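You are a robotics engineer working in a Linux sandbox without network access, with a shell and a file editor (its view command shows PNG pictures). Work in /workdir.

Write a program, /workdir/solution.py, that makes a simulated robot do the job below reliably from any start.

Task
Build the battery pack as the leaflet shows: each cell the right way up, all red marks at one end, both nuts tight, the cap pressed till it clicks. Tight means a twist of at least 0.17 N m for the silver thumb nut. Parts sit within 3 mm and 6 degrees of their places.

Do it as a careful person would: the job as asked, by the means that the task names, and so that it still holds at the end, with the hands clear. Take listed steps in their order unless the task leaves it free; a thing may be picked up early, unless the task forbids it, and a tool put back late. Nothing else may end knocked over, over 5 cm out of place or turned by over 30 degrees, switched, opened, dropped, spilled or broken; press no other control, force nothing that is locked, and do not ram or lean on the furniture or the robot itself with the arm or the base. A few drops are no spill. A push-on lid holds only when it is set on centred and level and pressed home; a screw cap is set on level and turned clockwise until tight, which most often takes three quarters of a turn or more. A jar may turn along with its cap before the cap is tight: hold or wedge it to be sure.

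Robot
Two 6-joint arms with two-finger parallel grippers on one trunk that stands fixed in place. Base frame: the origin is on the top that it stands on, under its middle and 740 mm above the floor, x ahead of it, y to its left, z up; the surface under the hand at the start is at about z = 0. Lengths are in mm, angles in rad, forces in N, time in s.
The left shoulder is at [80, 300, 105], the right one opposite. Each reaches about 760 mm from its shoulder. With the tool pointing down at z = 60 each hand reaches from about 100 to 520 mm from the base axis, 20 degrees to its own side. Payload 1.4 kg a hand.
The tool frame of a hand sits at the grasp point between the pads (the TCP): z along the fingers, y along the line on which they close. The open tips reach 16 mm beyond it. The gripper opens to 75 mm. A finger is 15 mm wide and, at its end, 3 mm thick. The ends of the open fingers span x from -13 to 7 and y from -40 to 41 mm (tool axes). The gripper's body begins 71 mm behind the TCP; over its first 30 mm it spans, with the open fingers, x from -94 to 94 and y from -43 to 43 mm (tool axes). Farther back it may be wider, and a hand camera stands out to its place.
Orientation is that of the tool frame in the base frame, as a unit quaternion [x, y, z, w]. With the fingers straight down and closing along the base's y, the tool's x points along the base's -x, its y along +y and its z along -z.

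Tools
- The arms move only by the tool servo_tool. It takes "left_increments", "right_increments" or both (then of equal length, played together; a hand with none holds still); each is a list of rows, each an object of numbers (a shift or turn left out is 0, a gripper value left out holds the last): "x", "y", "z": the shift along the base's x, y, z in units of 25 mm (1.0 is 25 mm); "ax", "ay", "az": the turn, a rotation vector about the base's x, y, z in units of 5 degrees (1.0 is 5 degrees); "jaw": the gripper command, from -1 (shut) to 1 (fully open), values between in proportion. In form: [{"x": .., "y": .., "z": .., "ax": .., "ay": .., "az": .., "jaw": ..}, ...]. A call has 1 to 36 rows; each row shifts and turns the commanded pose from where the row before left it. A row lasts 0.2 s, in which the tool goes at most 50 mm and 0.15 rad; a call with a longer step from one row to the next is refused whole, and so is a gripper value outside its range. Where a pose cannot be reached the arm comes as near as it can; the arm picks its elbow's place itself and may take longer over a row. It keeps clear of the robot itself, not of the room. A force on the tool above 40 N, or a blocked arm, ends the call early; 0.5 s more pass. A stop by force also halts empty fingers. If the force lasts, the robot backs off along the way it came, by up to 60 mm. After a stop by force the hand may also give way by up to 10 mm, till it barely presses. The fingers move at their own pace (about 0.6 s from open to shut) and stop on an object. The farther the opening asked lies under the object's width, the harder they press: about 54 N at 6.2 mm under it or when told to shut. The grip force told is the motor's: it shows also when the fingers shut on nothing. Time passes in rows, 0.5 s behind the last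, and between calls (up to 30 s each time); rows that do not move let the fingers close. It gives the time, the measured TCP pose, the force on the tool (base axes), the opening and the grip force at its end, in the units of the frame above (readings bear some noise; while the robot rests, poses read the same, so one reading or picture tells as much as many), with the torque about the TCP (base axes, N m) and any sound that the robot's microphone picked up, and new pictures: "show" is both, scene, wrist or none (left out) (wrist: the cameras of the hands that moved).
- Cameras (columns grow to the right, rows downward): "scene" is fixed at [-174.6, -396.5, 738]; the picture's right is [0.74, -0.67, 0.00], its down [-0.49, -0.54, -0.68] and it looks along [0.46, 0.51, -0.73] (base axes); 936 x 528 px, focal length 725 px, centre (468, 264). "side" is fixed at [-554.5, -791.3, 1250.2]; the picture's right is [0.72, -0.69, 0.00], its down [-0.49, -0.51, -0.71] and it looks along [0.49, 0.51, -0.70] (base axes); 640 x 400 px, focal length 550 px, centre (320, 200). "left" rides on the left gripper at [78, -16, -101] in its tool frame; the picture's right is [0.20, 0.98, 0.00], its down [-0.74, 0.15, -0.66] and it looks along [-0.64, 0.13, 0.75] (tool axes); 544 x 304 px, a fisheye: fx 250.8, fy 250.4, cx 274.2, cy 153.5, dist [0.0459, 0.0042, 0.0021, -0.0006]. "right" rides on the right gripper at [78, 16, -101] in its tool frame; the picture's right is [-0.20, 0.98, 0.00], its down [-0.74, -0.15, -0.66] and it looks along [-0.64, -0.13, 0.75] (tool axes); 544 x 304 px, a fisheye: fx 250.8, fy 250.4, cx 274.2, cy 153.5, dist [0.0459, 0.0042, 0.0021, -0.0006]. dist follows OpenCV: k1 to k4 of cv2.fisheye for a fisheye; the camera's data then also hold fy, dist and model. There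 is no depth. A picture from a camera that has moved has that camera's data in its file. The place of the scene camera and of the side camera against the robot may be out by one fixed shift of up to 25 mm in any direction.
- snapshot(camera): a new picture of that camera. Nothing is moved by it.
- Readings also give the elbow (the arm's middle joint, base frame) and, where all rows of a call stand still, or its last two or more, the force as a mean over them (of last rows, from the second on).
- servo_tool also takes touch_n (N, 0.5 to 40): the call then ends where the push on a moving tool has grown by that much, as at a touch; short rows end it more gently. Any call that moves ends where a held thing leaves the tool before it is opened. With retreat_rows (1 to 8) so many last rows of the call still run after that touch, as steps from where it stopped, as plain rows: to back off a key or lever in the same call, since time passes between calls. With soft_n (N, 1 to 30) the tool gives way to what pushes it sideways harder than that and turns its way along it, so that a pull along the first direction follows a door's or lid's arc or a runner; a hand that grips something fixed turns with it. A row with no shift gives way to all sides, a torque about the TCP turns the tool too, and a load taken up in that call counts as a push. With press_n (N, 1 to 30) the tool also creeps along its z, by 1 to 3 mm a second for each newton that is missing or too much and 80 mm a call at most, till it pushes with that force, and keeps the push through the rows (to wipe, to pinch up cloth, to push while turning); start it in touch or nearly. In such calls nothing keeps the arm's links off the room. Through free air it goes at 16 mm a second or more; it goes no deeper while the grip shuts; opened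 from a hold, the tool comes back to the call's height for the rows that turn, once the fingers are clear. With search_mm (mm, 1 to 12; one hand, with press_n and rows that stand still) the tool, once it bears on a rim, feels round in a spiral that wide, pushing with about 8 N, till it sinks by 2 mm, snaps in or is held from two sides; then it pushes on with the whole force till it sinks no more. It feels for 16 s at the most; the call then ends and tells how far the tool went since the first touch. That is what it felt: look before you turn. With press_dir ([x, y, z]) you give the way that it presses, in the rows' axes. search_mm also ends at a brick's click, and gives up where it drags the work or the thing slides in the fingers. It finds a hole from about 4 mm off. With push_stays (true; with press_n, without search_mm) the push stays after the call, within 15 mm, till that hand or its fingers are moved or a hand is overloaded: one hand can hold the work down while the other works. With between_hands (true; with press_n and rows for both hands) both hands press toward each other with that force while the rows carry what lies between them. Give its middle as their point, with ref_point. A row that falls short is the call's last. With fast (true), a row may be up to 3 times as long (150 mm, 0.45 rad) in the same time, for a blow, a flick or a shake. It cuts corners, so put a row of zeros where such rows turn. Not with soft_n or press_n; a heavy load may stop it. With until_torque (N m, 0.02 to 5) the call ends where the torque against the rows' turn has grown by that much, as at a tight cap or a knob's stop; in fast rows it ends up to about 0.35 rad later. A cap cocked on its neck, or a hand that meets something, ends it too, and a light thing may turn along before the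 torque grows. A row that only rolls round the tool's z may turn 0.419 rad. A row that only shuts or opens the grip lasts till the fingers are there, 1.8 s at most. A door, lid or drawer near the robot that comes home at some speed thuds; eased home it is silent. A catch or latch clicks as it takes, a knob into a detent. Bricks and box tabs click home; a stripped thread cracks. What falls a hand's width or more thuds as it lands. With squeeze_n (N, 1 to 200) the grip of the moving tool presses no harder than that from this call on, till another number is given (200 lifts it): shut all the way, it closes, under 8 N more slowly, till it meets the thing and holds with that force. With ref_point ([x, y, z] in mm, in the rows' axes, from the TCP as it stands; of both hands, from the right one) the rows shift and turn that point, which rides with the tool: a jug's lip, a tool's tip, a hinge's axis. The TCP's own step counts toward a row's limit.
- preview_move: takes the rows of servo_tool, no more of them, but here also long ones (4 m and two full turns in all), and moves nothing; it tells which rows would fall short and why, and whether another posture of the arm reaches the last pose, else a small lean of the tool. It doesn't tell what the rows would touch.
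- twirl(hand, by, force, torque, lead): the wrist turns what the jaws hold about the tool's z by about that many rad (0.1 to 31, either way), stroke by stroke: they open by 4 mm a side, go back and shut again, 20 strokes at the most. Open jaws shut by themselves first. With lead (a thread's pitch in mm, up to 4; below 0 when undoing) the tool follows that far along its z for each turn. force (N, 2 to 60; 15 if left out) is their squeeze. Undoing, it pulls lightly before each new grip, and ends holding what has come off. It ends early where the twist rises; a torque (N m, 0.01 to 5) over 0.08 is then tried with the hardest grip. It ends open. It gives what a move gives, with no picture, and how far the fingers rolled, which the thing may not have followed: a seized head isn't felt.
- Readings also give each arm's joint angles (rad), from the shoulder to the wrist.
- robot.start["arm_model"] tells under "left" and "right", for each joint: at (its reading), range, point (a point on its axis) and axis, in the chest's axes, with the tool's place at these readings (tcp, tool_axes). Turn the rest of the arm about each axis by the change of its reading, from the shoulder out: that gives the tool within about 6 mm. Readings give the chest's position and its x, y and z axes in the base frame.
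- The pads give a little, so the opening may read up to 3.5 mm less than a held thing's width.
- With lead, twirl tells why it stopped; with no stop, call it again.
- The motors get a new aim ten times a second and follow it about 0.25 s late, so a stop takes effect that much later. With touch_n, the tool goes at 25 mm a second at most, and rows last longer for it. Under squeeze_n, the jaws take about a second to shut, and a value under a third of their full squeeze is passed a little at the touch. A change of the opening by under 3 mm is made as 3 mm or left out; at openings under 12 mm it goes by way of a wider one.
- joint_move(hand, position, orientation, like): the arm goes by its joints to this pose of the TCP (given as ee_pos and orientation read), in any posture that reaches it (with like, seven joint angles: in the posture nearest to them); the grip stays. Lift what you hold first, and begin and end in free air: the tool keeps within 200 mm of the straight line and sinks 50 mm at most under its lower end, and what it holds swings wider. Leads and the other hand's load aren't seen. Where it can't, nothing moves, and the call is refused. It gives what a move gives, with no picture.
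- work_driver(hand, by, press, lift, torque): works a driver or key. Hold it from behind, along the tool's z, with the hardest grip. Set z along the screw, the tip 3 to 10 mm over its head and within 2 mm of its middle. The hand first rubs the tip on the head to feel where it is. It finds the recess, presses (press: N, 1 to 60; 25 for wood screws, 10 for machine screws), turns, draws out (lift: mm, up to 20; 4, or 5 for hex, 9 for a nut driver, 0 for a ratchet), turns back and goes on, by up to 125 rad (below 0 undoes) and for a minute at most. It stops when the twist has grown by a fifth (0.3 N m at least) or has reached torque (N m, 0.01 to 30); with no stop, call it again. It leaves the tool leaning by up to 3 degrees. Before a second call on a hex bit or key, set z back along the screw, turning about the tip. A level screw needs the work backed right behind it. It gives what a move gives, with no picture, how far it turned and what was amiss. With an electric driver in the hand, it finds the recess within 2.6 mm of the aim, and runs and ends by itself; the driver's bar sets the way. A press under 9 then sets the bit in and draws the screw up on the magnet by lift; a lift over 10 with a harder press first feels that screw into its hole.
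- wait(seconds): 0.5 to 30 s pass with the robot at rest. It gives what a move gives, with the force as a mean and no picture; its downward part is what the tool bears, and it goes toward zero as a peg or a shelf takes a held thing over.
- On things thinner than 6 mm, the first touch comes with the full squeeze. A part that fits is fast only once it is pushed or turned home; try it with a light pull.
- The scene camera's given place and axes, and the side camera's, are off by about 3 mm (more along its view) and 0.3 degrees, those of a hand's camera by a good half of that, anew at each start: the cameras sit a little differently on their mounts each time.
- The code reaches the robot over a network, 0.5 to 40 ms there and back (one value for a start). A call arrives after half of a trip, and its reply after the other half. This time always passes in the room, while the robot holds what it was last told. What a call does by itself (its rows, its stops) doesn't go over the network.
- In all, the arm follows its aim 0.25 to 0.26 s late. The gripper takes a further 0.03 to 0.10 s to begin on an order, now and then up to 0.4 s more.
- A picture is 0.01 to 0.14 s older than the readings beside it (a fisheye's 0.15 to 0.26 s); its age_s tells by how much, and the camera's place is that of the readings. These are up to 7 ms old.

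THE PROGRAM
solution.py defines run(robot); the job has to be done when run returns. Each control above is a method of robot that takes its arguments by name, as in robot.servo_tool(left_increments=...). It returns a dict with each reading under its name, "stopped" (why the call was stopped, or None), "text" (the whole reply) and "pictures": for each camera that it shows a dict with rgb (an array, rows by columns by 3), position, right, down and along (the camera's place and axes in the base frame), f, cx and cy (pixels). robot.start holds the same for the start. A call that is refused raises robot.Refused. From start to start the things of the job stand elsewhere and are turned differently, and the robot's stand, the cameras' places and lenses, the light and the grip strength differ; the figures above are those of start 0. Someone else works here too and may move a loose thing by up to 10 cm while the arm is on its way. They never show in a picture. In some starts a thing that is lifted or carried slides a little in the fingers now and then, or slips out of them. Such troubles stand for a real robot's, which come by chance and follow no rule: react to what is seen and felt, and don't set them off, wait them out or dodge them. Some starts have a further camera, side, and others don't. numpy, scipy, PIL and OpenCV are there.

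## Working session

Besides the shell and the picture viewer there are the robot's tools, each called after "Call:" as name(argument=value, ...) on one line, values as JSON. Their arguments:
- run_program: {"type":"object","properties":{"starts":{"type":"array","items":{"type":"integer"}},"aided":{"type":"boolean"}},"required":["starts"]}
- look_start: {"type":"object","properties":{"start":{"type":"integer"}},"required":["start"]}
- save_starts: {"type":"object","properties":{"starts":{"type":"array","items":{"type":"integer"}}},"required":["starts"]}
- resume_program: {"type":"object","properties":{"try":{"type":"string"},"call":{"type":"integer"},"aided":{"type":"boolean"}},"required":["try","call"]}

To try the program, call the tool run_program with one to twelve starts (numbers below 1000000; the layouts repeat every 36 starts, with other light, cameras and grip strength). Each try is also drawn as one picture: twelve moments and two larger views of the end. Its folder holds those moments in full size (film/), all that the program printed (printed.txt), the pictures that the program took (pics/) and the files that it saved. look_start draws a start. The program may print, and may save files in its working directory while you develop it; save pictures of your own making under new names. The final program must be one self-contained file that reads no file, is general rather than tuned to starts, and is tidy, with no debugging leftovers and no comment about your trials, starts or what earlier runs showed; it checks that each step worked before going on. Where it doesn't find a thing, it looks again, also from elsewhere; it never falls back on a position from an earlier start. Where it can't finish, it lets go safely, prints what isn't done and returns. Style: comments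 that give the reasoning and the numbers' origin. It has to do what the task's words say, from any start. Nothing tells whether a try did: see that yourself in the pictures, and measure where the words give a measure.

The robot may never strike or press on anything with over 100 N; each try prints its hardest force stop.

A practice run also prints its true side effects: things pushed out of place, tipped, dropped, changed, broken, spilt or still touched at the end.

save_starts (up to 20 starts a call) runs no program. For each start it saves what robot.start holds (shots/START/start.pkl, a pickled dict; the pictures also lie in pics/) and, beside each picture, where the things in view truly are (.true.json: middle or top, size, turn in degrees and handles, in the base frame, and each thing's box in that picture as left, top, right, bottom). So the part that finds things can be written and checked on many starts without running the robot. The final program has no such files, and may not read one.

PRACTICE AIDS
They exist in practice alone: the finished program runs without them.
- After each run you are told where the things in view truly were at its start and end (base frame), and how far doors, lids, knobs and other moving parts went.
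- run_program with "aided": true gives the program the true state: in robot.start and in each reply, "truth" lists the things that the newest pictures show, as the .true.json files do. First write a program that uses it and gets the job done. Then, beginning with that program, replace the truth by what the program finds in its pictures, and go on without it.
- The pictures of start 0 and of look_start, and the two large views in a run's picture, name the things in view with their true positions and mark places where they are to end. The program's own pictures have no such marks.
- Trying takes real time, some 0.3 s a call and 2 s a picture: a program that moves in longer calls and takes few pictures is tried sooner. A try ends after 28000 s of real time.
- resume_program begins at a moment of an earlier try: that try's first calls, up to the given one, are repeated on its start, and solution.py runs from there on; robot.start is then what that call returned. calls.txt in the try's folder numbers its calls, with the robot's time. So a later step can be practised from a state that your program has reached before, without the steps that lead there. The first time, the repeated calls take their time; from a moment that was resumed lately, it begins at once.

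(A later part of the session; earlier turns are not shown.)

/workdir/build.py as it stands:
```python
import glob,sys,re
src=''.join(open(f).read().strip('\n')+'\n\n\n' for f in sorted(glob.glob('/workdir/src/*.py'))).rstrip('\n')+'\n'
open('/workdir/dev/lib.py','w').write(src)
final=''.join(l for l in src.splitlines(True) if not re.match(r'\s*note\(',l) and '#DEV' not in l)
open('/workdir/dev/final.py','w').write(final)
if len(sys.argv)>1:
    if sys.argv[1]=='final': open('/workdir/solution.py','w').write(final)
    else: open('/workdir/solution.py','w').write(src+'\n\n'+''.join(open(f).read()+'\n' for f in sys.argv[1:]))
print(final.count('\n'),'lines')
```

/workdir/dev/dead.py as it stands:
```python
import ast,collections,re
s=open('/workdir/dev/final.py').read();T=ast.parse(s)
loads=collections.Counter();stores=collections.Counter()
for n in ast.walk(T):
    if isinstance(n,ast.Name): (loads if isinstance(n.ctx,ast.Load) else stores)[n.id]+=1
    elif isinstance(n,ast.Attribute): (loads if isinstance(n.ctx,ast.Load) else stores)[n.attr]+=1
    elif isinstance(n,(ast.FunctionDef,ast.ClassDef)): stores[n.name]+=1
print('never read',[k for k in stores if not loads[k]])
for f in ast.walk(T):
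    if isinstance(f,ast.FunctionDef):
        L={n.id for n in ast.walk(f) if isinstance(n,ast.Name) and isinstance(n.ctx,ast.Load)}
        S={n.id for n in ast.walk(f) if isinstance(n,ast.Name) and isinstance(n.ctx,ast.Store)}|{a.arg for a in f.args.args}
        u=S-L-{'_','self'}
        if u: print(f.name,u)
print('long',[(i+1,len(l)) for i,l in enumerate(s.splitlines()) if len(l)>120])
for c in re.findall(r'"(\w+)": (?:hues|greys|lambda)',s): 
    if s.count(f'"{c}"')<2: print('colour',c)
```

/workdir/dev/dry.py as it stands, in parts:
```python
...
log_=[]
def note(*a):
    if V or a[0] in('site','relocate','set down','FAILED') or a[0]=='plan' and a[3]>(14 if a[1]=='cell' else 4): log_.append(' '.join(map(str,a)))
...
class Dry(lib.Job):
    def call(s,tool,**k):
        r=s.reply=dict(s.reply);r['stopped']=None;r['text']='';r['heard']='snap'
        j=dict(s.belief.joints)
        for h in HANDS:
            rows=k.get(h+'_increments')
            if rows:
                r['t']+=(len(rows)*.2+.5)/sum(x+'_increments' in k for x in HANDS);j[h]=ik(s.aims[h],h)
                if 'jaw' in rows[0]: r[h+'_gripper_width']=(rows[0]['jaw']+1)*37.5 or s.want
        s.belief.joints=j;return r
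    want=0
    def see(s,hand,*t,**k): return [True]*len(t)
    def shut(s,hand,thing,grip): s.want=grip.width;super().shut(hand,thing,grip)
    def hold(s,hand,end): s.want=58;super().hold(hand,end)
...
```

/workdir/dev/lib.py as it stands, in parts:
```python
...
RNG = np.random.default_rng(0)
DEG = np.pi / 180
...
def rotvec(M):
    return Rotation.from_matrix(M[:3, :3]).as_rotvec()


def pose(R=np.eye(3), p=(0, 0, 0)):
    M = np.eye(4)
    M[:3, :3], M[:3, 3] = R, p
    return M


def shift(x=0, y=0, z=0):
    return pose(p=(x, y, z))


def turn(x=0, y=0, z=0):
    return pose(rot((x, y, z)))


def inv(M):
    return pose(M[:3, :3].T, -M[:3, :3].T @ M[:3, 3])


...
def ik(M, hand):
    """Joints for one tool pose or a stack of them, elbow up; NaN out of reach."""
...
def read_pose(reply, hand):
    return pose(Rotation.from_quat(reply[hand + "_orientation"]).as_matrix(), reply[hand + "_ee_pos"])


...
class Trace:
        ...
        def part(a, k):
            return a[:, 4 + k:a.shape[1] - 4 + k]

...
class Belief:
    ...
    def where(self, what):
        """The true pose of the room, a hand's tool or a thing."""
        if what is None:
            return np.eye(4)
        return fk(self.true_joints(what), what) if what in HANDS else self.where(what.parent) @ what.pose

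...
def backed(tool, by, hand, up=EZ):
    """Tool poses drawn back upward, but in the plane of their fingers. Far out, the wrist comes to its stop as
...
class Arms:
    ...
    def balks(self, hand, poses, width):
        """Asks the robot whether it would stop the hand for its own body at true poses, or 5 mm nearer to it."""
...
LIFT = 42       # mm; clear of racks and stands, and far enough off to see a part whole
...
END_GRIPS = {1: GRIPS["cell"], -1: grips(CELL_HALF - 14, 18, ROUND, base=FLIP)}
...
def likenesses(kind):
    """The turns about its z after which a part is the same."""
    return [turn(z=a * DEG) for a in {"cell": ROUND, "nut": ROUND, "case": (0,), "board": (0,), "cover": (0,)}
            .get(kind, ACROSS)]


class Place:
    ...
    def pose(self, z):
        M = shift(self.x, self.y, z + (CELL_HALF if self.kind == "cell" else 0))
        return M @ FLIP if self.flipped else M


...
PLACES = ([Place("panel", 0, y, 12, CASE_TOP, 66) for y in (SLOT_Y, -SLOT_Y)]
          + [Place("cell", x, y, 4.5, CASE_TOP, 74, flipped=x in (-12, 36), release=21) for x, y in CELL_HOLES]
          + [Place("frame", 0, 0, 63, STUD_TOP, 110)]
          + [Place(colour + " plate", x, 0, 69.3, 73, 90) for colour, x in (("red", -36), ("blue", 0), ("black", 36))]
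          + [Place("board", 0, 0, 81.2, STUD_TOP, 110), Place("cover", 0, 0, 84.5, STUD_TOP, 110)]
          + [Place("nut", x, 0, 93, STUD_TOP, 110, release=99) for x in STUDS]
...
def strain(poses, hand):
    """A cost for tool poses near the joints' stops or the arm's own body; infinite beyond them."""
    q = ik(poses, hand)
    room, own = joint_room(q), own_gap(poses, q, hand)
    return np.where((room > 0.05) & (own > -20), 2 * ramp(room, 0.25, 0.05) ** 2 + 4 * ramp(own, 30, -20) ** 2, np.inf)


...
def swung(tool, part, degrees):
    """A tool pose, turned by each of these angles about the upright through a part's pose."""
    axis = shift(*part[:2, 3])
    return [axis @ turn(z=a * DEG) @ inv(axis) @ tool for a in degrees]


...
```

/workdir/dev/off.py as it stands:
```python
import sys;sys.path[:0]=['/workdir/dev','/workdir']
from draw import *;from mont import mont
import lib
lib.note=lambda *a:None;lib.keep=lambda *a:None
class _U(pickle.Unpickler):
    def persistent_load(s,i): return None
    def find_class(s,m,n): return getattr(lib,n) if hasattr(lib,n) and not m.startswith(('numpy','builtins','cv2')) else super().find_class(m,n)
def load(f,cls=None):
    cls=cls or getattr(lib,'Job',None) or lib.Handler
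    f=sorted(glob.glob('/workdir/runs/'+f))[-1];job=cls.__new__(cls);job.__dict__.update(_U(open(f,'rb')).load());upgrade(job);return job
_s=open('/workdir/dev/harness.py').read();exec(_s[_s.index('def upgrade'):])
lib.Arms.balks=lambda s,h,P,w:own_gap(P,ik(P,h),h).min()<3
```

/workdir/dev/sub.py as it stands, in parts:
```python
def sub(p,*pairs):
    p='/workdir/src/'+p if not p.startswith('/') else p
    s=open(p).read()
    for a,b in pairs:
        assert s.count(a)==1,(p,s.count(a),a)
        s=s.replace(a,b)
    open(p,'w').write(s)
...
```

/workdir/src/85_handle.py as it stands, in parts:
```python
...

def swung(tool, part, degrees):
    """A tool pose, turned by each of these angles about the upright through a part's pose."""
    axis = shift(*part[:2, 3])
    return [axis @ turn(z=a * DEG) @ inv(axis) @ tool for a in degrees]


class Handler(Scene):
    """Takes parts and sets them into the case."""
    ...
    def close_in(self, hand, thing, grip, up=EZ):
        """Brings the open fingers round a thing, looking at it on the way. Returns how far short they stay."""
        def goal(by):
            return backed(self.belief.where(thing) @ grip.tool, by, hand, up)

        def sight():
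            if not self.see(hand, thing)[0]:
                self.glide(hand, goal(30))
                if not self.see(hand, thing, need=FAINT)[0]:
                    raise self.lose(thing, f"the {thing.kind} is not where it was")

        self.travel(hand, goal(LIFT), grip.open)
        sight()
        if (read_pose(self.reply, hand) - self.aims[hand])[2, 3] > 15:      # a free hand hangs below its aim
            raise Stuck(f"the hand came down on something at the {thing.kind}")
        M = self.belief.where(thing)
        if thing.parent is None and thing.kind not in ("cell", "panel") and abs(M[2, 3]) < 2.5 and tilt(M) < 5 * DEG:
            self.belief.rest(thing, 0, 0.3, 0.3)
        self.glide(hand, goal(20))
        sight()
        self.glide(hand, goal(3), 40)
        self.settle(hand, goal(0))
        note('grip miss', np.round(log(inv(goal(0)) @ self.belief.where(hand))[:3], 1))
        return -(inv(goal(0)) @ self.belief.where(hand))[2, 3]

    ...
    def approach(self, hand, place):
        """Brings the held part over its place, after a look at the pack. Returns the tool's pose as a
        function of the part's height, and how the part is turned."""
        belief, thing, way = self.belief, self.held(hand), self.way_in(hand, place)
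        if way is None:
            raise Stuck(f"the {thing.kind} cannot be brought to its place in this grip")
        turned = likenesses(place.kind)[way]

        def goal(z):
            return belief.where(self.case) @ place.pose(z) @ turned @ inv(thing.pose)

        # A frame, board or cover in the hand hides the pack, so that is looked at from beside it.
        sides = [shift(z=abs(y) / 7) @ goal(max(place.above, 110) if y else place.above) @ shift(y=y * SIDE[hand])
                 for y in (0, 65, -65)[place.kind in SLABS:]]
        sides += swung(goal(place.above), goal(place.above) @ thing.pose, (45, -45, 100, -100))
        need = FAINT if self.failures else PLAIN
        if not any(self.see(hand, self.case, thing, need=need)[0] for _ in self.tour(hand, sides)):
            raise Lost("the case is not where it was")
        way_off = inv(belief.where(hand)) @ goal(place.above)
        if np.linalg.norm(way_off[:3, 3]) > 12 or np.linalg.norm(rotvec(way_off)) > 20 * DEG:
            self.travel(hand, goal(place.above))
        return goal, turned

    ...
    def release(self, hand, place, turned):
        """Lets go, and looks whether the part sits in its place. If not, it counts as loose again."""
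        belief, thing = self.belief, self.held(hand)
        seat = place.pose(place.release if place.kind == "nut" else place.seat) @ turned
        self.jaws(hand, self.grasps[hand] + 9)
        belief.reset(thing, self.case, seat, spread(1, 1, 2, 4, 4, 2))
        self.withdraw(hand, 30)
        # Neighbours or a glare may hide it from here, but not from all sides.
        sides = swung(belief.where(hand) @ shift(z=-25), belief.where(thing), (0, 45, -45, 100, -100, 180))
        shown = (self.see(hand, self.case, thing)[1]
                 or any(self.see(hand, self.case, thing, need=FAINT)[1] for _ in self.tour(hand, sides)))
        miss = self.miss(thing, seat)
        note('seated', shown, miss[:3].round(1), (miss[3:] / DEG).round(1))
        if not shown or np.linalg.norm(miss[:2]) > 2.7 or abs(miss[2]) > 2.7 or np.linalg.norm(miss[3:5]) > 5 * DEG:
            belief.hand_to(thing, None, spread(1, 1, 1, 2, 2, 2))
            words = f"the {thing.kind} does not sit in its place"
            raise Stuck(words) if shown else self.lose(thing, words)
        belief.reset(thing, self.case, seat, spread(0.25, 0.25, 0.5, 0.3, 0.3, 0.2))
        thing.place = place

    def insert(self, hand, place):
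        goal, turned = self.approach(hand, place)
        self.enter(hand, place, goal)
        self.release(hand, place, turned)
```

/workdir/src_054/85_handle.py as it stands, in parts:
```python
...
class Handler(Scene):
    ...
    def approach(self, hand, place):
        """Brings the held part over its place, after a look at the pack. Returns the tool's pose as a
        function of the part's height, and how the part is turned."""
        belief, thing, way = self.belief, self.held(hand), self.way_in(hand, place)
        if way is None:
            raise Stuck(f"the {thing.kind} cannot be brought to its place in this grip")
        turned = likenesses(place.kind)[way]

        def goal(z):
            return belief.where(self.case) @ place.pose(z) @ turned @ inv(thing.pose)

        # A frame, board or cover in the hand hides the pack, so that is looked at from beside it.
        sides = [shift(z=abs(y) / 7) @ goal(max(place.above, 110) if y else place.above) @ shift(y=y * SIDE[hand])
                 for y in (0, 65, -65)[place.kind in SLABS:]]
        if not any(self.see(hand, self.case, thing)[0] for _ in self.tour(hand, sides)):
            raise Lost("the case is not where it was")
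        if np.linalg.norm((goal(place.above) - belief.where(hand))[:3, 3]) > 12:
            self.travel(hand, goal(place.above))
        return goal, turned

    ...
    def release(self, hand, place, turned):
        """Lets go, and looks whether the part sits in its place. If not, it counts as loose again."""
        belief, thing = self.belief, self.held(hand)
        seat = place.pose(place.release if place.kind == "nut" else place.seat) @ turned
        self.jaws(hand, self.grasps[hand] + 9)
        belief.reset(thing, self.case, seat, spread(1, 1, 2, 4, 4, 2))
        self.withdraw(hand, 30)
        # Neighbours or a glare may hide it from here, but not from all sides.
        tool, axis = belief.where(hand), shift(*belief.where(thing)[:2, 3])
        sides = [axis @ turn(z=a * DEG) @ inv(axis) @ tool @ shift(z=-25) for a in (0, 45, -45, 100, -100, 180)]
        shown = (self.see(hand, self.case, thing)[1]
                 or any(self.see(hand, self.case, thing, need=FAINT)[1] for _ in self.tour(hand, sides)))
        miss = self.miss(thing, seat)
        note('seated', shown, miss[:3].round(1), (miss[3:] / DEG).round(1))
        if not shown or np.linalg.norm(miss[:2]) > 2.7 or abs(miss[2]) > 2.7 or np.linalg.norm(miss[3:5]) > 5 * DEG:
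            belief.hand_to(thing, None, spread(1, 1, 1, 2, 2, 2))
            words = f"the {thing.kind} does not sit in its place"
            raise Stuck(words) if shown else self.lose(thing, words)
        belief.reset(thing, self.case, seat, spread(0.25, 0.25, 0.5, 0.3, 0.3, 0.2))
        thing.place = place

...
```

```bash
cd /workdir && cat > /tmp/e2.py <<'EOF'
import sys; sys.path.insert(0,'/workdir/dev')
from sub import sub
sub('85_handle.py',
("""        if (read_pose(self.reply, hand) - self.aims[hand])[2, 3] > 15:      # a free hand hangs below its aim
""","""        # A free hand hangs below its aim, and friction seldom shows as more than 10 N.
        if (read_pose(self.reply, hand) - self.aims[hand])[2, 3] > 15 and self.reply[hand + "_contact_force"][2] > 10:
"""))
sub('/workdir/dev/dry.py',
("j[h]=ik(s.aims[h],h)","M=s.aims[h].copy();M[:3,3]+=[25*sum(w[c] for w in rows) for c in 'xyz']\n                for w in rows: M[:3,:3]=Rotation.from_rotvec([w[c]*5*DEG for c in('ax','ay','az')]).as_matrix()@M[:3,:3]\n                j[h]=ik(M,h);r[h+'_ee_pos']=M[:3,3].tolist();r[h+'_orientation']=Rotation.from_matrix(M[:3,:3]).as_quat().tolist()"),
("    want=0\n","    want=0\n    def balks(s,*a): return False\n"),
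("    def see(s,hand,*t,**k): return [True]*len(t)\n","    miss_n=0\n    def see(s,hand,*t,**k):\n        if 'blind' in os.environ and 'need' in k and len(t)==2 and sys._getframe(2).f_code.co_name=='approach':\n            s.miss_n+=1\n            if s.miss_n%3: return [False]*2\n        return [True]*len(t)\n"))
EOF
./py /tmp/e2.py && python3 build.py && ./py dev/dead.py; head -c 600 runs/051_start144/calls.txt; echo; for d in runs/051_*; do echo $d $(grep -c "until_torque" $d/calls.txt) $(grep "until_torque" $d/calls.txt | grep -c -i "reach"); done; nproc; (for s in 157 53 39; do timeout 400 ./py dev/dry.py runs/054_start$s > /tmp/dry_$s.txt 2>&1 & done; for s in 157 42 69; do blind=1 timeout 400 ./py dev/dry.py runs/054_start$s > /tmp/dryb_$s.txt 2>&1 & done; wait); tail -n 8 /tmp/dry_157.txt /tmp/dry_53.txt /tmp/dry_39.txt /tmp/dryb_*.txt | cut -c1-900
```

```text
2658 lines
never read ['__call__', '_']
grade {'h'}
long []
1 1.6 s servo_tool
2 6.7 s servo_tool
3 7.5 s servo_tool
4 9.2 s servo_tool
5 10.0 s servo_tool
6 12.1 s servo_tool
7 12.9 s servo_tool
8 16.9 s servo_tool
9 17.6 s servo_tool
10 19.4 s servo_tool
11 20.1 s servo_tool
12 27.9 s servo_tool
13 29.2 s servo_tool
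14 30.0 s servo_tool
15 32.1 s servo_tool
16 32.9 s servo_tool
17 34.8 s servo_tool
18 35.5 s servo_tool
19 37.7 s servo_tool
20 38.4 s servo_tool
21 40.2 s servo_tool
22 41.0 s servo_tool
23 45.5 s servo_tool
24 74.5 s preview_move
25 74.5 s preview_move
26 74.6 s preview_move
27 74.7 s preview_move
28 74.9 s preview_move
29 75.0 s previ
runs/051_start144 0 0
runs/051_start145 0 0
runs/051_start146 0 0
runs/051_start147 0 0
runs/051_start149 0 0
runs/051_start151 0 0
runs/051_start152 0 0
runs/051_start157 0 0
runs/051_start159 0 0
runs/051_start170 0 0
runs/051_start174 0 0
runs/051_start178 0 0
2
==> /tmp/dry_157.txt <==
    j=state(a);j.robot=None;j.reply.pop('pictures',0);pickle.dump(j.__dict__,open(f,'wb')) if a.isdigit() else 0
  File "/workdir/dev/dry.py", line 38, in state
    if not a.isdigit(): return off.load(a+'/keep/*_s1.pkl',Dry)
                               ~~~~~~~~^^^^^^^^^^^^^^^^^^^^^^^^
  File "/workdir/dev/off.py", line 10, in load
    f=sorted(glob.glob('/workdir/runs/'+f))[-1];job=cls.__new__(cls);job.__dict__.update(_U(open(f,'rb')).load());upgrade(job);return job
      ~~~~~~~~~~~~~~~~~~~~~~~~~~~~~~~~~~~~~^^^^
IndexError: list index out of range

==> /tmp/dry_53.txt <==
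    j=state(a);j.robot=None;j.reply.pop('pictures',0);pickle.dump(j.__dict__,open(f,'wb')) if a.isdigit() else 0
  File "/workdir/dev/dry.py", line 38, in state
    if not a.isdigit(): return off.load(a+'/keep/*_s1.pkl',Dry)
                               ~~~~~~~~^^^^^^^^^^^^^^^^^^^^^^^^
  File "/workdir/dev/off.py", line 10, in load
    f=sorted(glob.glob('/workdir/runs/'+f))[-1];job=cls.__new__(cls);job.__dict__.update(_U(open(f,'rb')).load());upgrade(job);return job
      ~~~~~~~~~~~~~~~~~~~~~~~~~~~~~~~~~~~~~^^^^
IndexError: list index out of range

==> /tmp/dry_39.txt <==
    j=state(a);j.robot=None;j.reply.pop('pictures',0);pickle.dump(j.__dict__,open(f,'wb')) if a.isdigit() else 0
  File "/workdir/dev/dry.py", line 38, in state
    if not a.isdigit(): return off.load(a+'/keep/*_s1.pkl',Dry)
                               ~~~~~~~~^^^^^^^^^^^^^^^^^^^^^^^^
  File "/workdir/dev/off.py", line 10, in load
    f=sorted(glob.glob('/workdir/runs/'+f))[-1];job=cls.__new__(cls);job.__dict__.update(_U(open(f,'rb')).load());upgrade(job);return job
      ~~~~~~~~~~~~~~~~~~~~~~~~~~~~~~~~~~~~~^^^^
IndexError: list index out of range

==> /tmp/dryb_157.txt <==
    j=state(a);j.robot=None;j.reply.pop('pictures',0);pickle.dump(j.__dict__,open(f,'wb')) if a.isdigit() else 0
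  File "/workdir/dev/dry.py", line 38, in state
    if not a.isdigit(): return off.load(a+'/keep/*_s1.pkl',Dry)
                               ~~~~~~~~^^^^^^^^^^^^^^^^^^^^^^^^
  File "/workdir/dev/off.py", line 10, in load
    f=sorted(glob.glob('/workdir/runs/'+f))[-1];job=cls.__new__(cls);job.__dict__.update(_U(open(f,'rb')).load());upgrade(job);return job
      ~~~~~~~~~~~~~~~~~~~~~~~~~~~~~~~~~~~~~^^^^
IndexError: list index out of range

==> /tmp/dryb_42.txt <==
    j=state(a);j.robot=None;j.reply.pop('pictures',0);pickle.dump(j.__dict__,open(f,'wb')) if a.isdigit() else 0
  File "/workdir/dev/dry.py", line 38, in state
    if not a.isdigit(): return off.load(a+'/keep/*_s1.pkl',Dry)
                               ~~~~~~~~^^^^^^^^^^^^^^^^^^^^^^^^
  File "/workdir/dev/off.py", line 10, in load
    f=sorted(glob.glob('/workdir/runs/'+f))[-1];job=cls.__new__(cls);job.__dict__.update(_U(open(f,'rb')).load());upgrade(job);return job
      ~~~~~~~~~~~~~~~~~~~~~~~~~~~~~~~~~~~~~^^^^
IndexError: list index out of range

==> /tmp/dryb_69.txt <==
    j=state(a);j.robot=None;j.reply.pop('pictures',0);pickle.dump(j.__dict__,open(f,'wb')) if a.isdigit() else 0
  File "/workdir/dev/dry.py", line 38, in state
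    if not a.isdigit(): return off.load(a+'/keep/*_s1.pkl',Dry)
                               ~~~~~~~~^^^^^^^^^^^^^^^^^^^^^^^^
  File "/workdir/dev/off.py", line 10, in load
    f=sorted(glob.glob('/workdir/runs/'+f))[-1];job=cls.__new__(cls);job.__dict__.update(_U(open(f,'rb')).load());upgrade(job);return job
      ~~~~~~~~~~~~~~~~~~~~~~~~~~~~~~~~~~~~~^^^^
IndexError: list index out of range
```

```bash
cd /workdir && ls runs/054_start157/keep | head -30 | tr '\n' ' '; (for s in 157 53 39; do timeout 400 ./py dev/dry.py 054_start$s > /tmp/dry_$s.txt 2>&1 ; done) & (for s in 157 42 69; do blind=1 timeout 400 ./py dev/dry.py 054_start$s > /tmp/dryb_$s.txt 2>&1 ; done); wait; tail -n 8 /tmp/dry_157.txt /tmp/dry_53.txt /tmp/dry_39.txt /tmp/dryb_*.txt | cut -c1-900
```

```text
0023_s1.pkl 0097_s2.pkl 0119_s3.pkl 0140_s4.pkl 0164_s5.pkl 0187_s6.pkl 0241_s7.pkl 0284_s8.pkl 0312_s9.pkl 0341_s10.pkl 0380_s11.pkl 
Still running in the background as job /tmp/bash_jobs.1000/8a6273f0c717 (pid 927).
```

```bash
cd /workdir; tail -n 8 /tmp/dry_157.txt /tmp/dry_53.txt /tmp/dry_39.txt /tmp/dryb_*.txt | cut -c1-1200; ps aux | grep dry.py | head
```

```text
==> /tmp/dry_157.txt <==
== 054_start157 case [331.  87.] -75 missing [] cpu 123 sim 658
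1:site 13.8 2.0; 1:relocate nut left 0.78 [-2.  0. 19.]; 1:set down [420. 120.   0.] -120; 1:relocate cap left 0.81 [ 2. -0. 20.]; 1:set down [380. 180.   0.] 120; 1:relocate case left 0.67 [-6.  0. 36.]; 1:set down [238.  36.   0.] -83

==> /tmp/dry_53.txt <==
== 054_start53 case [ 344. -134.] -87 missing ['blue plate', 'nut', 'cap'] cpu 136 sim 528
1:site 17.9 11.3; 1:relocate case left 12.54 [-34.   0.  36.]; 1:set down [274. -84.   0.] -75; 14:SURVEY; 14:relocate board left 2.83 [-20.   0.  15.]; 14:set down [280. 240.   0.] 30; 14:SURVEY; 14:SURVEY; 14:relocate cover right 3.65 [ 4. -0. 18.]; 14:set down [120.  80.   0.] -90; 14:SURVEY; 14:SURVEY; 14:SURVEY; 14:SURVEY; 14:FAILED no blue plate is to be seen; 14:SURVEY; 14:FAILED no blue plate is to be seen; 14:GAVE UP put in the blue plate at x 0, y 0 of the case; 18:SURVEY; 18:SURVEY; 18:SURVEY; 18:SURVEY; 18:SURVEY; 18:FAILED no nut is to be seen; 18:SURVEY; 18:FAILED no nut is to be seen; 18:GAVE UP put in the nut at x -60, y 0 of the case; 19:GAVE UP run the first nut down; 20:SURVEY; 20:FAILED no nut is to be seen; 20:SURVEY; 20:FAILED no nut is to be seen; 20:GAVE UP put in the nut at x 60, y 0 of the case; 21:GAVE UP tighten the second nut; 22:GAVE UP tighten the first nut; 23:SURVEY; 23:SURVEY; 23:SURVEY; 23:SURVEY; 23:SURVEY; 23:FAILED no cap is to be seen; 23:SURVEY; 23:FAILED no cap is to be seen; 23:GAVE UP put in the cap at x -12, y 0 of the case

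==> /tmp/dry_39.txt <==
== 054_start39 case [ 101. -114.] -58 missing [] cpu 127 sim 682
1:site 25.2 4.5; 1:relocate cap right 0.82 [-2.  0. 20.]; 1:set down [ 420. -180.    0.] 0; 1:relocate case right 4.07 [34. -0. 36.]; 1:set down [214. -48.   0.] -98

==> /tmp/dryb_157.txt <==

==> /tmp/dryb_42.txt <==
== 054_start42 case [138.  67.] 80 missing ['red plate', 'nut', 'cap'] cpu 117 sim 726
1:site 10.4 9.0; 1:relocate nut right 0.81 [-1. -0. 19.]; 1:set down [ 340. -220.    0.] -90; 1:relocate case right 9.6 [ 8.  0. 36.]; 1:set down [166.   0.   0.] 98; 5:FAILED the case is not where it was; 5:SURVEY; 13:SURVEY; 13:relocate board right 3.69 [-30.   0.  15.]; 13:set down [ 280. -180.    0.] 90; 13:SURVEY; 13:SURVEY; 13:relocate cover left 2.18 [-22.   0.  18.]; 13:set down [320. 260.   0.] -90; 13:SURVEY; 13:SURVEY; 13:SURVEY; 13:SURVEY; 13:FAILED no red plate is to be seen; 13:SURVEY; 13:FAILED no red plate is to be seen; 13:GAVE UP put in the red plate at x -36, y 0 of the case; 20:SURVEY; 20:SURVEY; 20:SURVEY; 20:SURVEY; 20:SURVEY; 20:FAILED no nut is to be seen; 20:SURVEY; 20:FAILED no nut is to be seen; 20:GAVE UP put in the nut at x 60, y 0 of the case; 21:GAVE UP tighten the second nut; 23:SURVEY; 23:SURVEY; 23:SURVEY; 23:SURVEY; 23:SURVEY; 23:FAILED no cap is to be seen; 23:SURVEY; 23:FAILED no cap is to be seen; 23:GAVE UP put in the cap at x -12, y 0 of the case

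==> /tmp/dryb_69.txt <==
agent     1004  0.0  0.0   7696  3288 ?        S    03:44   0:00 timeout 400 ./py dev/dry.py 054_start69
agent     1032  0.0  0.0   4320  2644 ?        S    03:45   0:00 grep dry.py
```

```bash
cd /workdir && kill -- -$(cat /tmp/bash_jobs.1000/8a6273f0c717/pid) 2>/dev/null; sed -e 's/^def note(\*a):/def note(*a):\n    print(round(time.process_time()),*a,flush=True)/' dev/dry.py > dev/dry2.py; sed -i '2i import faulthandler;faulthandler.dump_traceback_later(140)' dev/dry2.py; blind=1 timeout 150 ./py dev/dry2.py 054_start157 2>&1 | grep -v -E "^[0-9]+ (grip miss|width|lower|hover|touch)" | cut -c1-150 | tail -70
```

```text
6 set down [420. 120.   0.] -120
7 height -1.5
7 relocate cap left 0.81 [ 2. -0. 20.]
8 set down [380. 180.   0.] 120
8 height -1.5
8 relocate case left 0.67 [-6.  0. 36.]
9 set down [238.  36.   0.] -83
9 height -1.5
10 plan panel left 0.28 pitch 16 [ 6. -0. 47.]
11 seated True [0. 0. 0.] [ 0. -0.  0.]
12 plan panel left 0.28 pitch 16 [ 6. -0. 47.]
14 seated True [-0. -0.  0.] [ 0. -0.  0.]
16 plan cell left 0.07 pitch 8 [-4.  0. 35.]
18 seated True [-0. -0.  0.] [0. 0. 0.]
24 plan cell left 0.07 pitch 8 [-4.  0. 35.]
26 seated True [0. 0. 0.] [-0.  0.  0.]
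27 plan cell left 0.56 pitch 90 [-11.   0.  28.]
31 show [302. -13. 234.] [-0.2 -1.  -0. ] 0.28
36 seated True [-0. -0.  0.] [-0.  0. -0.]
39 plan cell left 0.56 pitch 90 [-11.   0.  28.]
47 show [405.  66. 213.] [-0.3 -0.9  0.1] 0.47
50 seated True [0. 0. 0.] [-0. -0. -0.]
52 plan cell left 0.07 pitch 8 [-4.  0. 35.]
54 seated True [0. 0. 0.] [ 0.  0. -0.]
58 plan cell left 0.28 pitch 16 [-5.  3. 35.]
60 seated True [0. 0. 0.] [0. 0. 0.]
62 plan cell left 0.72 pitch 102 [-13.   0.  28.]
67 show [312. 133. 288.] [-0.3 -1.   0.1] 0.18
70 seated True [-0.  0.  0.] [-0. -0.  0.]
74 plan cell left 1.2 pitch 114 [-14.   0.  25.]
94 show [322.  71. 268.] [-0.2 -0.9  0.4] 2.7
97 FAILED the case is not where it was
98 FAILED the case is not where it was
99 show [ 353. -114.  203.] [0. 1. 0.] 0.07
102 show [360.  94. 257.] [-0.1 -1.  -0.2] 0.0
103 show [380. -74. 277.] [0.1 1.  0.1] 0.13
105 show [283.  17. 269.] [-0.1 -1.   0.1] 0.0
107 show [ 239. -100.  239.] [0.3 1.  0.1] 0.07
109 show [273.  96. 254.] [ 0.1 -1.  -0.1] 0.0
110 show [279. -25. 241.] [0.  1.  0.1] 0.07
112 show [349.  50. 255.] [ 0.  -1.   0.1] 0.02
114 show [239. -82. 278.] [0.2 1.  0.2] 0.07
115 FAILED no frame could be brought
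116 show [262.  -9. 276.] [-0.2 -1.  -0.1] 0.04
118 show [ 316. -113.  279.] [0.4 0.9 0.2] 0.21
120 show [299. -34. 277.] [-0.4 -0.9 -0. ] 0.03
122 show [280. -73. 276.] [0.1 1.  0.1] 0.1
124 show [278.   3. 247.] [-0.3 -1.  -0.1] 0.05
125 show [267. -61. 270.] [0.3 0.9 0.3] 0.08
127 show [290.  94. 235.] [ 0.1 -1.  -0. ] 0.04
129 show [ 254. -126.  269.] [0.4 0.9 0.1] 0.3
131 show [363. -34. 294.] [-0.3 -1.  -0.1] 0.03
132 FAILED no frame could be brought
134 show [264. -50. 283.] [ 0.  1. -0.] 0.07
135 show [280.  21. 291.] [-0.2 -1.  -0.2] 0.0
137 show [308. -58. 245.] [0.1 1.  0. ] 0.07
Timeout (0:02:20)!
Thread 0x00007f8d4ccfe780 (most recent call first):
  File "/workdir/dev/lib.py", line 175 in own_gap
  File "/workdir/dev/lib.py", line 1851 in strain
  File "/workdir/dev/lib.py", line 2040 in hand_over
  File "/workdir/dev/lib.py", line 2439 in bring
  File "/workdir/dev/lib.py", line 2608 in fit
  File "/workdir/dev/lib.py", line 2646 in attempt
  File "/workdir/dev/dry2.py", line 55 in <module>
139 show [293.  12. 283.] [-0.1 -1.  -0. ] 0.0
143 show [294. -83. 263.] [0.2 1.  0.2] 0.07
144 show [375.  95. 292.] [ 0.1 -1.  -0.1] 0.0
146 show [319. -27. 253.] [-0.  1. -0.] 0.08
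148 show [260.  44. 274.] [ 0. -1.  0.] 0.0
```

```bash
cd /workdir && cat > /tmp/f.py <<'EOF'
import sys;sys.path[:0]=['/workdir/dev','/workdir']
from off import *
import off
lib.note=lambda *a:None
j=off.load('054_start157/keep/*_s11.pkl',lib.Job)
place=PLACES[9];hand='right'
C=j.belief.where(j.case);print(C[:3,3],place.x,place.y,place.flipped)
n=0
for g in END_GRIPS[-1 if place.flipped else 1]:
    for S in likenesses('cell'):
        goal=lambda z:C@place.pose(z)@S@g.tool
        if max(strain(goal(z),hand) for z in(21,74))<2.5 and RNG.random()<.25 and n<14:
            n+=1
            old=[shift(z=9)@goal(110)@shift(y=y) for y in(65,-65)]
            sw=lib.swung(goal(74),C@place.pose(74),(45,-45,100,-100))
            bk=[backed(goal(74)@shift(y=y),40,hand) for y in(0,50,-50)]
            f=lambda L:[round(float(strain(M,hand)),1) for M in L]
            print(goal(74)[:3,3].round(),f([goal(74)]),f(old),f(sw),f(bk))
EOF
./py /tmp/f.py
```

```text
[238.3   37.68   0.  ] 36 12 True
[257.   3. 141.] [1.4] [inf, inf] [inf, inf, inf, inf] [1.0, 1.3, 0.1]
[257.   2. 141.] [1.8] [inf, inf] [1.0, inf, inf, inf] [1.0, 1.3, 0.0]
[257.   0. 142.] [0.5] [inf, inf] [inf, 0.1, inf, 0.3] [0.9, 0.9, 0.3]
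[255.  -0. 142.] [0.2] [inf, inf] [0.9, 0.1, inf, 0.9] [0.8, 0.8, 0.6]
[253.   1. 142.] [0.1] [inf, inf] [0.3, 0.4, 1.8, 2.0] [0.8, 0.7, 0.8]
[252.   5. 142.] [1.1] [inf, inf] [0.3, inf, 0.2, inf] [1.0, 0.1, 1.2]
[253.   6. 142.] [1.7] [inf, inf] [0.4, inf, 0.1, inf] [1.0, 0.1, 1.4]
[250.   4. 142.] [0.1] [inf, 1.4] [0.0, inf, 0.0, inf] [0.8, 0.4, 0.8]
[262.  -4. 141.] [0.0] [0.9, inf] [inf, 0.0, inf, 0.0] [0.8, 0.7, 0.6]
[257.  -6. 141.] [0.0] [0.0, 0.0] [inf, 0.0, inf, 0.0] [0.0, 0.0, 0.0]
[250.  -4. 141.] [0.0] [0.0, 0.0] [0.0, 0.0, inf, inf] [0.0, 0.0, 0.0]
[247.  -0. 141.] [0.0] [0.0, 0.0] [0.0, 0.8, 0.0, inf] [0.0, 0.0, 0.0]
[246.   5. 141.] [0.0] [inf, 0.1] [0.0, inf, 0.0, inf] [0.5, 0.6, 0.1]
[260.  -7. 140.] [0.0] [0.0, 0.0] [inf, 0.0, inf, 0.0] [0.0, 0.0, 0.0]
```

```bash
cd /workdir && cat > /tmp/e3.py <<'EOF'
import sys; sys.path.insert(0,'/workdir/dev')
from sub import sub
sub('85_handle.py',
("""        sides += swung(goal(place.above), goal(place.above) @ thing.pose, (45, -45, 100, -100))
""","""        sides += [backed(goal(place.above) @ shift(y=y), LIFT, hand) for y in (50, -50)]    # easier on the wrist
"""),
("""        way_off = inv(belief.where(hand)) @ goal(place.above)
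        if np.linalg.norm(way_off[:3, 3]) > 12 or np.linalg.norm(rotvec(way_off)) > 20 * DEG:
""","""        if np.linalg.norm((goal(place.above) - belief.where(hand))[:3, 3]) > 12:
"""),
("""        sides = swung(belief.where(hand) @ shift(z=-25), belief.where(thing), (0, 45, -45, 100, -100, 180))
""","""        tool, axis = belief.where(hand), shift(*belief.where(thing)[:2, 3])
        sides = [axis @ turn(z=a * DEG) @ inv(axis) @ tool @ shift(z=-25) for a in (0, 45, -45, 100, -100, 180)]
"""),
('''def swung(tool, part, degrees):
    """A tool pose, turned by each of these angles about the upright through a part's pose."""
    axis = shift(*part[:2, 3])
    return [axis @ turn(z=a * DEG) @ inv(axis) @ tool for a in degrees]


''',''))
EOF
./py /tmp/e3.py && python3 build.py && ./py dev/dead.py; diff -r src_054 src; blind=1 timeout 150 ./py dev/dry2.py 054_start157 2>&1 | grep -E "FAILED|GAVE|==|Error|Trace|nut |span" | cut -c1-250 | tail -20
```

```text
2652 lines
never read ['__call__', '_']
grade {'h'}
long []
diff -r src_054/60_motion.py src/60_motion.py
5a6
> SHORT = "out of reach"                  # the reply's words for a row that fell short
151c152
<             arguments = {}
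---
>             arguments, ends = {}, {}
153,156c154,156
<                 rows = arguments[hand + "_increments"] = []
<                 for M in (list(path) + [path[-1]] * (count - len(path)))[first:first + 36]:
<                     rows.append(row(self.aims[hand], M))
<                     self.aims[hand] = M
---
>                 poses = (list(path) + [path[-1]] * (count - len(path)))[first:first + 36]
>                 rows = arguments[hand + "_increments"] = [row(a, b) for a, b in zip([self.aims[hand]] + poses, poses)]
>                 ends[hand] = poses[-1]
160,165c160,163
<             short = "out of reach" in reply["text"]
<             for hand in paths:
<                 if reply["stopped"] or short or "press_n" in options or "soft_n" in options:
<                     self.aims[hand] = read_pose(reply, hand)
<             if reply["stopped"] or short:
<                 return reply["stopped"] or "out of reach"
---
>             if reply["stopped"] or SHORT in reply["text"]:
>                 self.aims.update({hand: read_pose(reply, hand) for hand in paths})
>                 return reply["stopped"] or SHORT
>             self.aims.update(ends)
242c240
<             if stop != "out of reach":
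---
>             if stop != SHORT:
diff -r src_054/70_scene.py src/70_scene.py
2a3,6
> PLAIN = 0.45        # the least quality of a fit that counts as a sighting
> FAINT = 0.34        # a glare lowers the quality of a true fit to this; bare table gives 0 to 0.2
> 
> 
51c55
<     def see(self, hand, *things, need=0.45):
---
>     def see(self, hand, *things, need=PLAIN):
79c83
<             if stop != "out of reach":
---
>             if stop != SHORT:
diff -r src_054/85_handle.py src/85_handle.py
4d3
< FAINT = 0.34        # a glare lowers the quality of a true fit to this; bare table gives 0 to 0.2
52a52,54
>         # A free hand hangs below its aim, and friction seldom shows as more than 10 N.
>         if (read_pose(self.reply, hand) - self.aims[hand])[2, 3] > 15 and self.reply[hand + "_contact_force"][2] > 10:
>             raise Stuck(f"the hand came down on something at the {thing.kind}")
180c182,184
<         if not any(self.see(hand, self.case, thing)[0] for _ in self.tour(hand, sides)):
---
>         sides += [backed(goal(place.above) @ shift(y=y), LIFT, hand) for y in (50, -50)]    # easier on the wrist
>         need = FAINT if self.failures else PLAIN
>         if not any(self.see(hand, self.case, thing, need=need)[0] for _ in self.tour(hand, sides)):
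diff -r src_054/88_fasten.py src/88_fasten.py
31a32
>         self.see(hand, self.case)       # it may have turned a little, and the next hand has only 8 mm a side
94,95c95,97
<                 tight = k > 0 and bool(stop) and before - angle_now() < 12 * DEG
<                 if tight or not stop or angle_now() < end + 4 * DEG:
---
>                 twisted = stop not in (None, SHORT)
>                 tight = k > 0 and twisted and before - angle_now() < 12 * DEG
>                 if tight or not twisted or angle_now() < end + 4 * DEG:
99a102,103
>             if stop == SHORT:       # the robot keeps the hand off its own body, so the strokes have to be shorter
>                 low = angle_now() + 4 * DEG
101c105
<             if tight or left < 20 * DEG:
---
>             if tight or min(left, high - low) < 20 * DEG:
6 relocate nut left 0.78 [-2.  0. 19.]
113 plan nut left 0.07 pitch 8 [-4.  0. 20.]
117 span 192 428
117 nut [-60.    0.   98.7] False
119 plan nut left 0.16 pitch 12 [ 1.  1. 20.]
127 span 300 532
127 nut [60.   0.  98.7] False
130 span 192 428
130 nut [-60.   0.  93.] False
== 054_start157 case [331.  87.] -75 missing [] cpu 133 sim 735
1:site 13.8 2.0; 1:relocate nut left 0.78 [-2.  0. 19.]; 1:set down [420. 120.   0.] -120; 1:relocate cap left 0.81 [ 2. -0. 20.]; 1:set down [380. 180.   0.] 120; 1:relocate case left 0.67 [-6.  0. 36.]; 1:set down [238.  36.   0.] -83
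```

```bash
cd /workdir && python3 build.py final && cp solution.py final_055.py && cp -r src src_055 && grep -c -E "note\(|#DEV|open\(|pickle" solution.py; ./py -c "import solution; print(solution.run)"; wc -l solution.py; grep -n -i -E "#.*(start [0-9]|trial|earlier run|try [0-9])" solution.py; sed -n 1,32p solution.py
```

```text
2652 lines
0
<function run at 0x7f0691a93d80>
2652 solution.py
"""Builds the battery pack of the leaflet, with both arms and their hand cameras.

The arms first look over the whole table. Parts are found by their colours, and their poses by fitting
their edges to the pictures. The joints are read with errors of some degrees, so one filter estimates
those errors along with the parts, and each part is looked at again before and after it is taken and
before and after it is put in. A step that fails is tried again after backing off and, if a part has
been lost, after a new look round. `Job.steps`, at the end, lists the steps.
"""

import copy
import functools
import itertools

import cv2
import numpy as np
from scipy.spatial import ConvexHull
from scipy.spatial.transform import Rotation

RNG = np.random.default_rng(0)
DEG = np.pi / 180
HANDS = ("left", "right")
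SIDE = {"left": 1, "right": -1}
OTHER = {"left": "right", "right": "left"}


# ------------------------------------------------------------------ poses
# A pose is a 4 x 4 matrix, in mm. A twist is a shift and a rotation vector.

def rot(vector):
    return cv2.Rodrigues(np.asarray(vector, float))[0]
```

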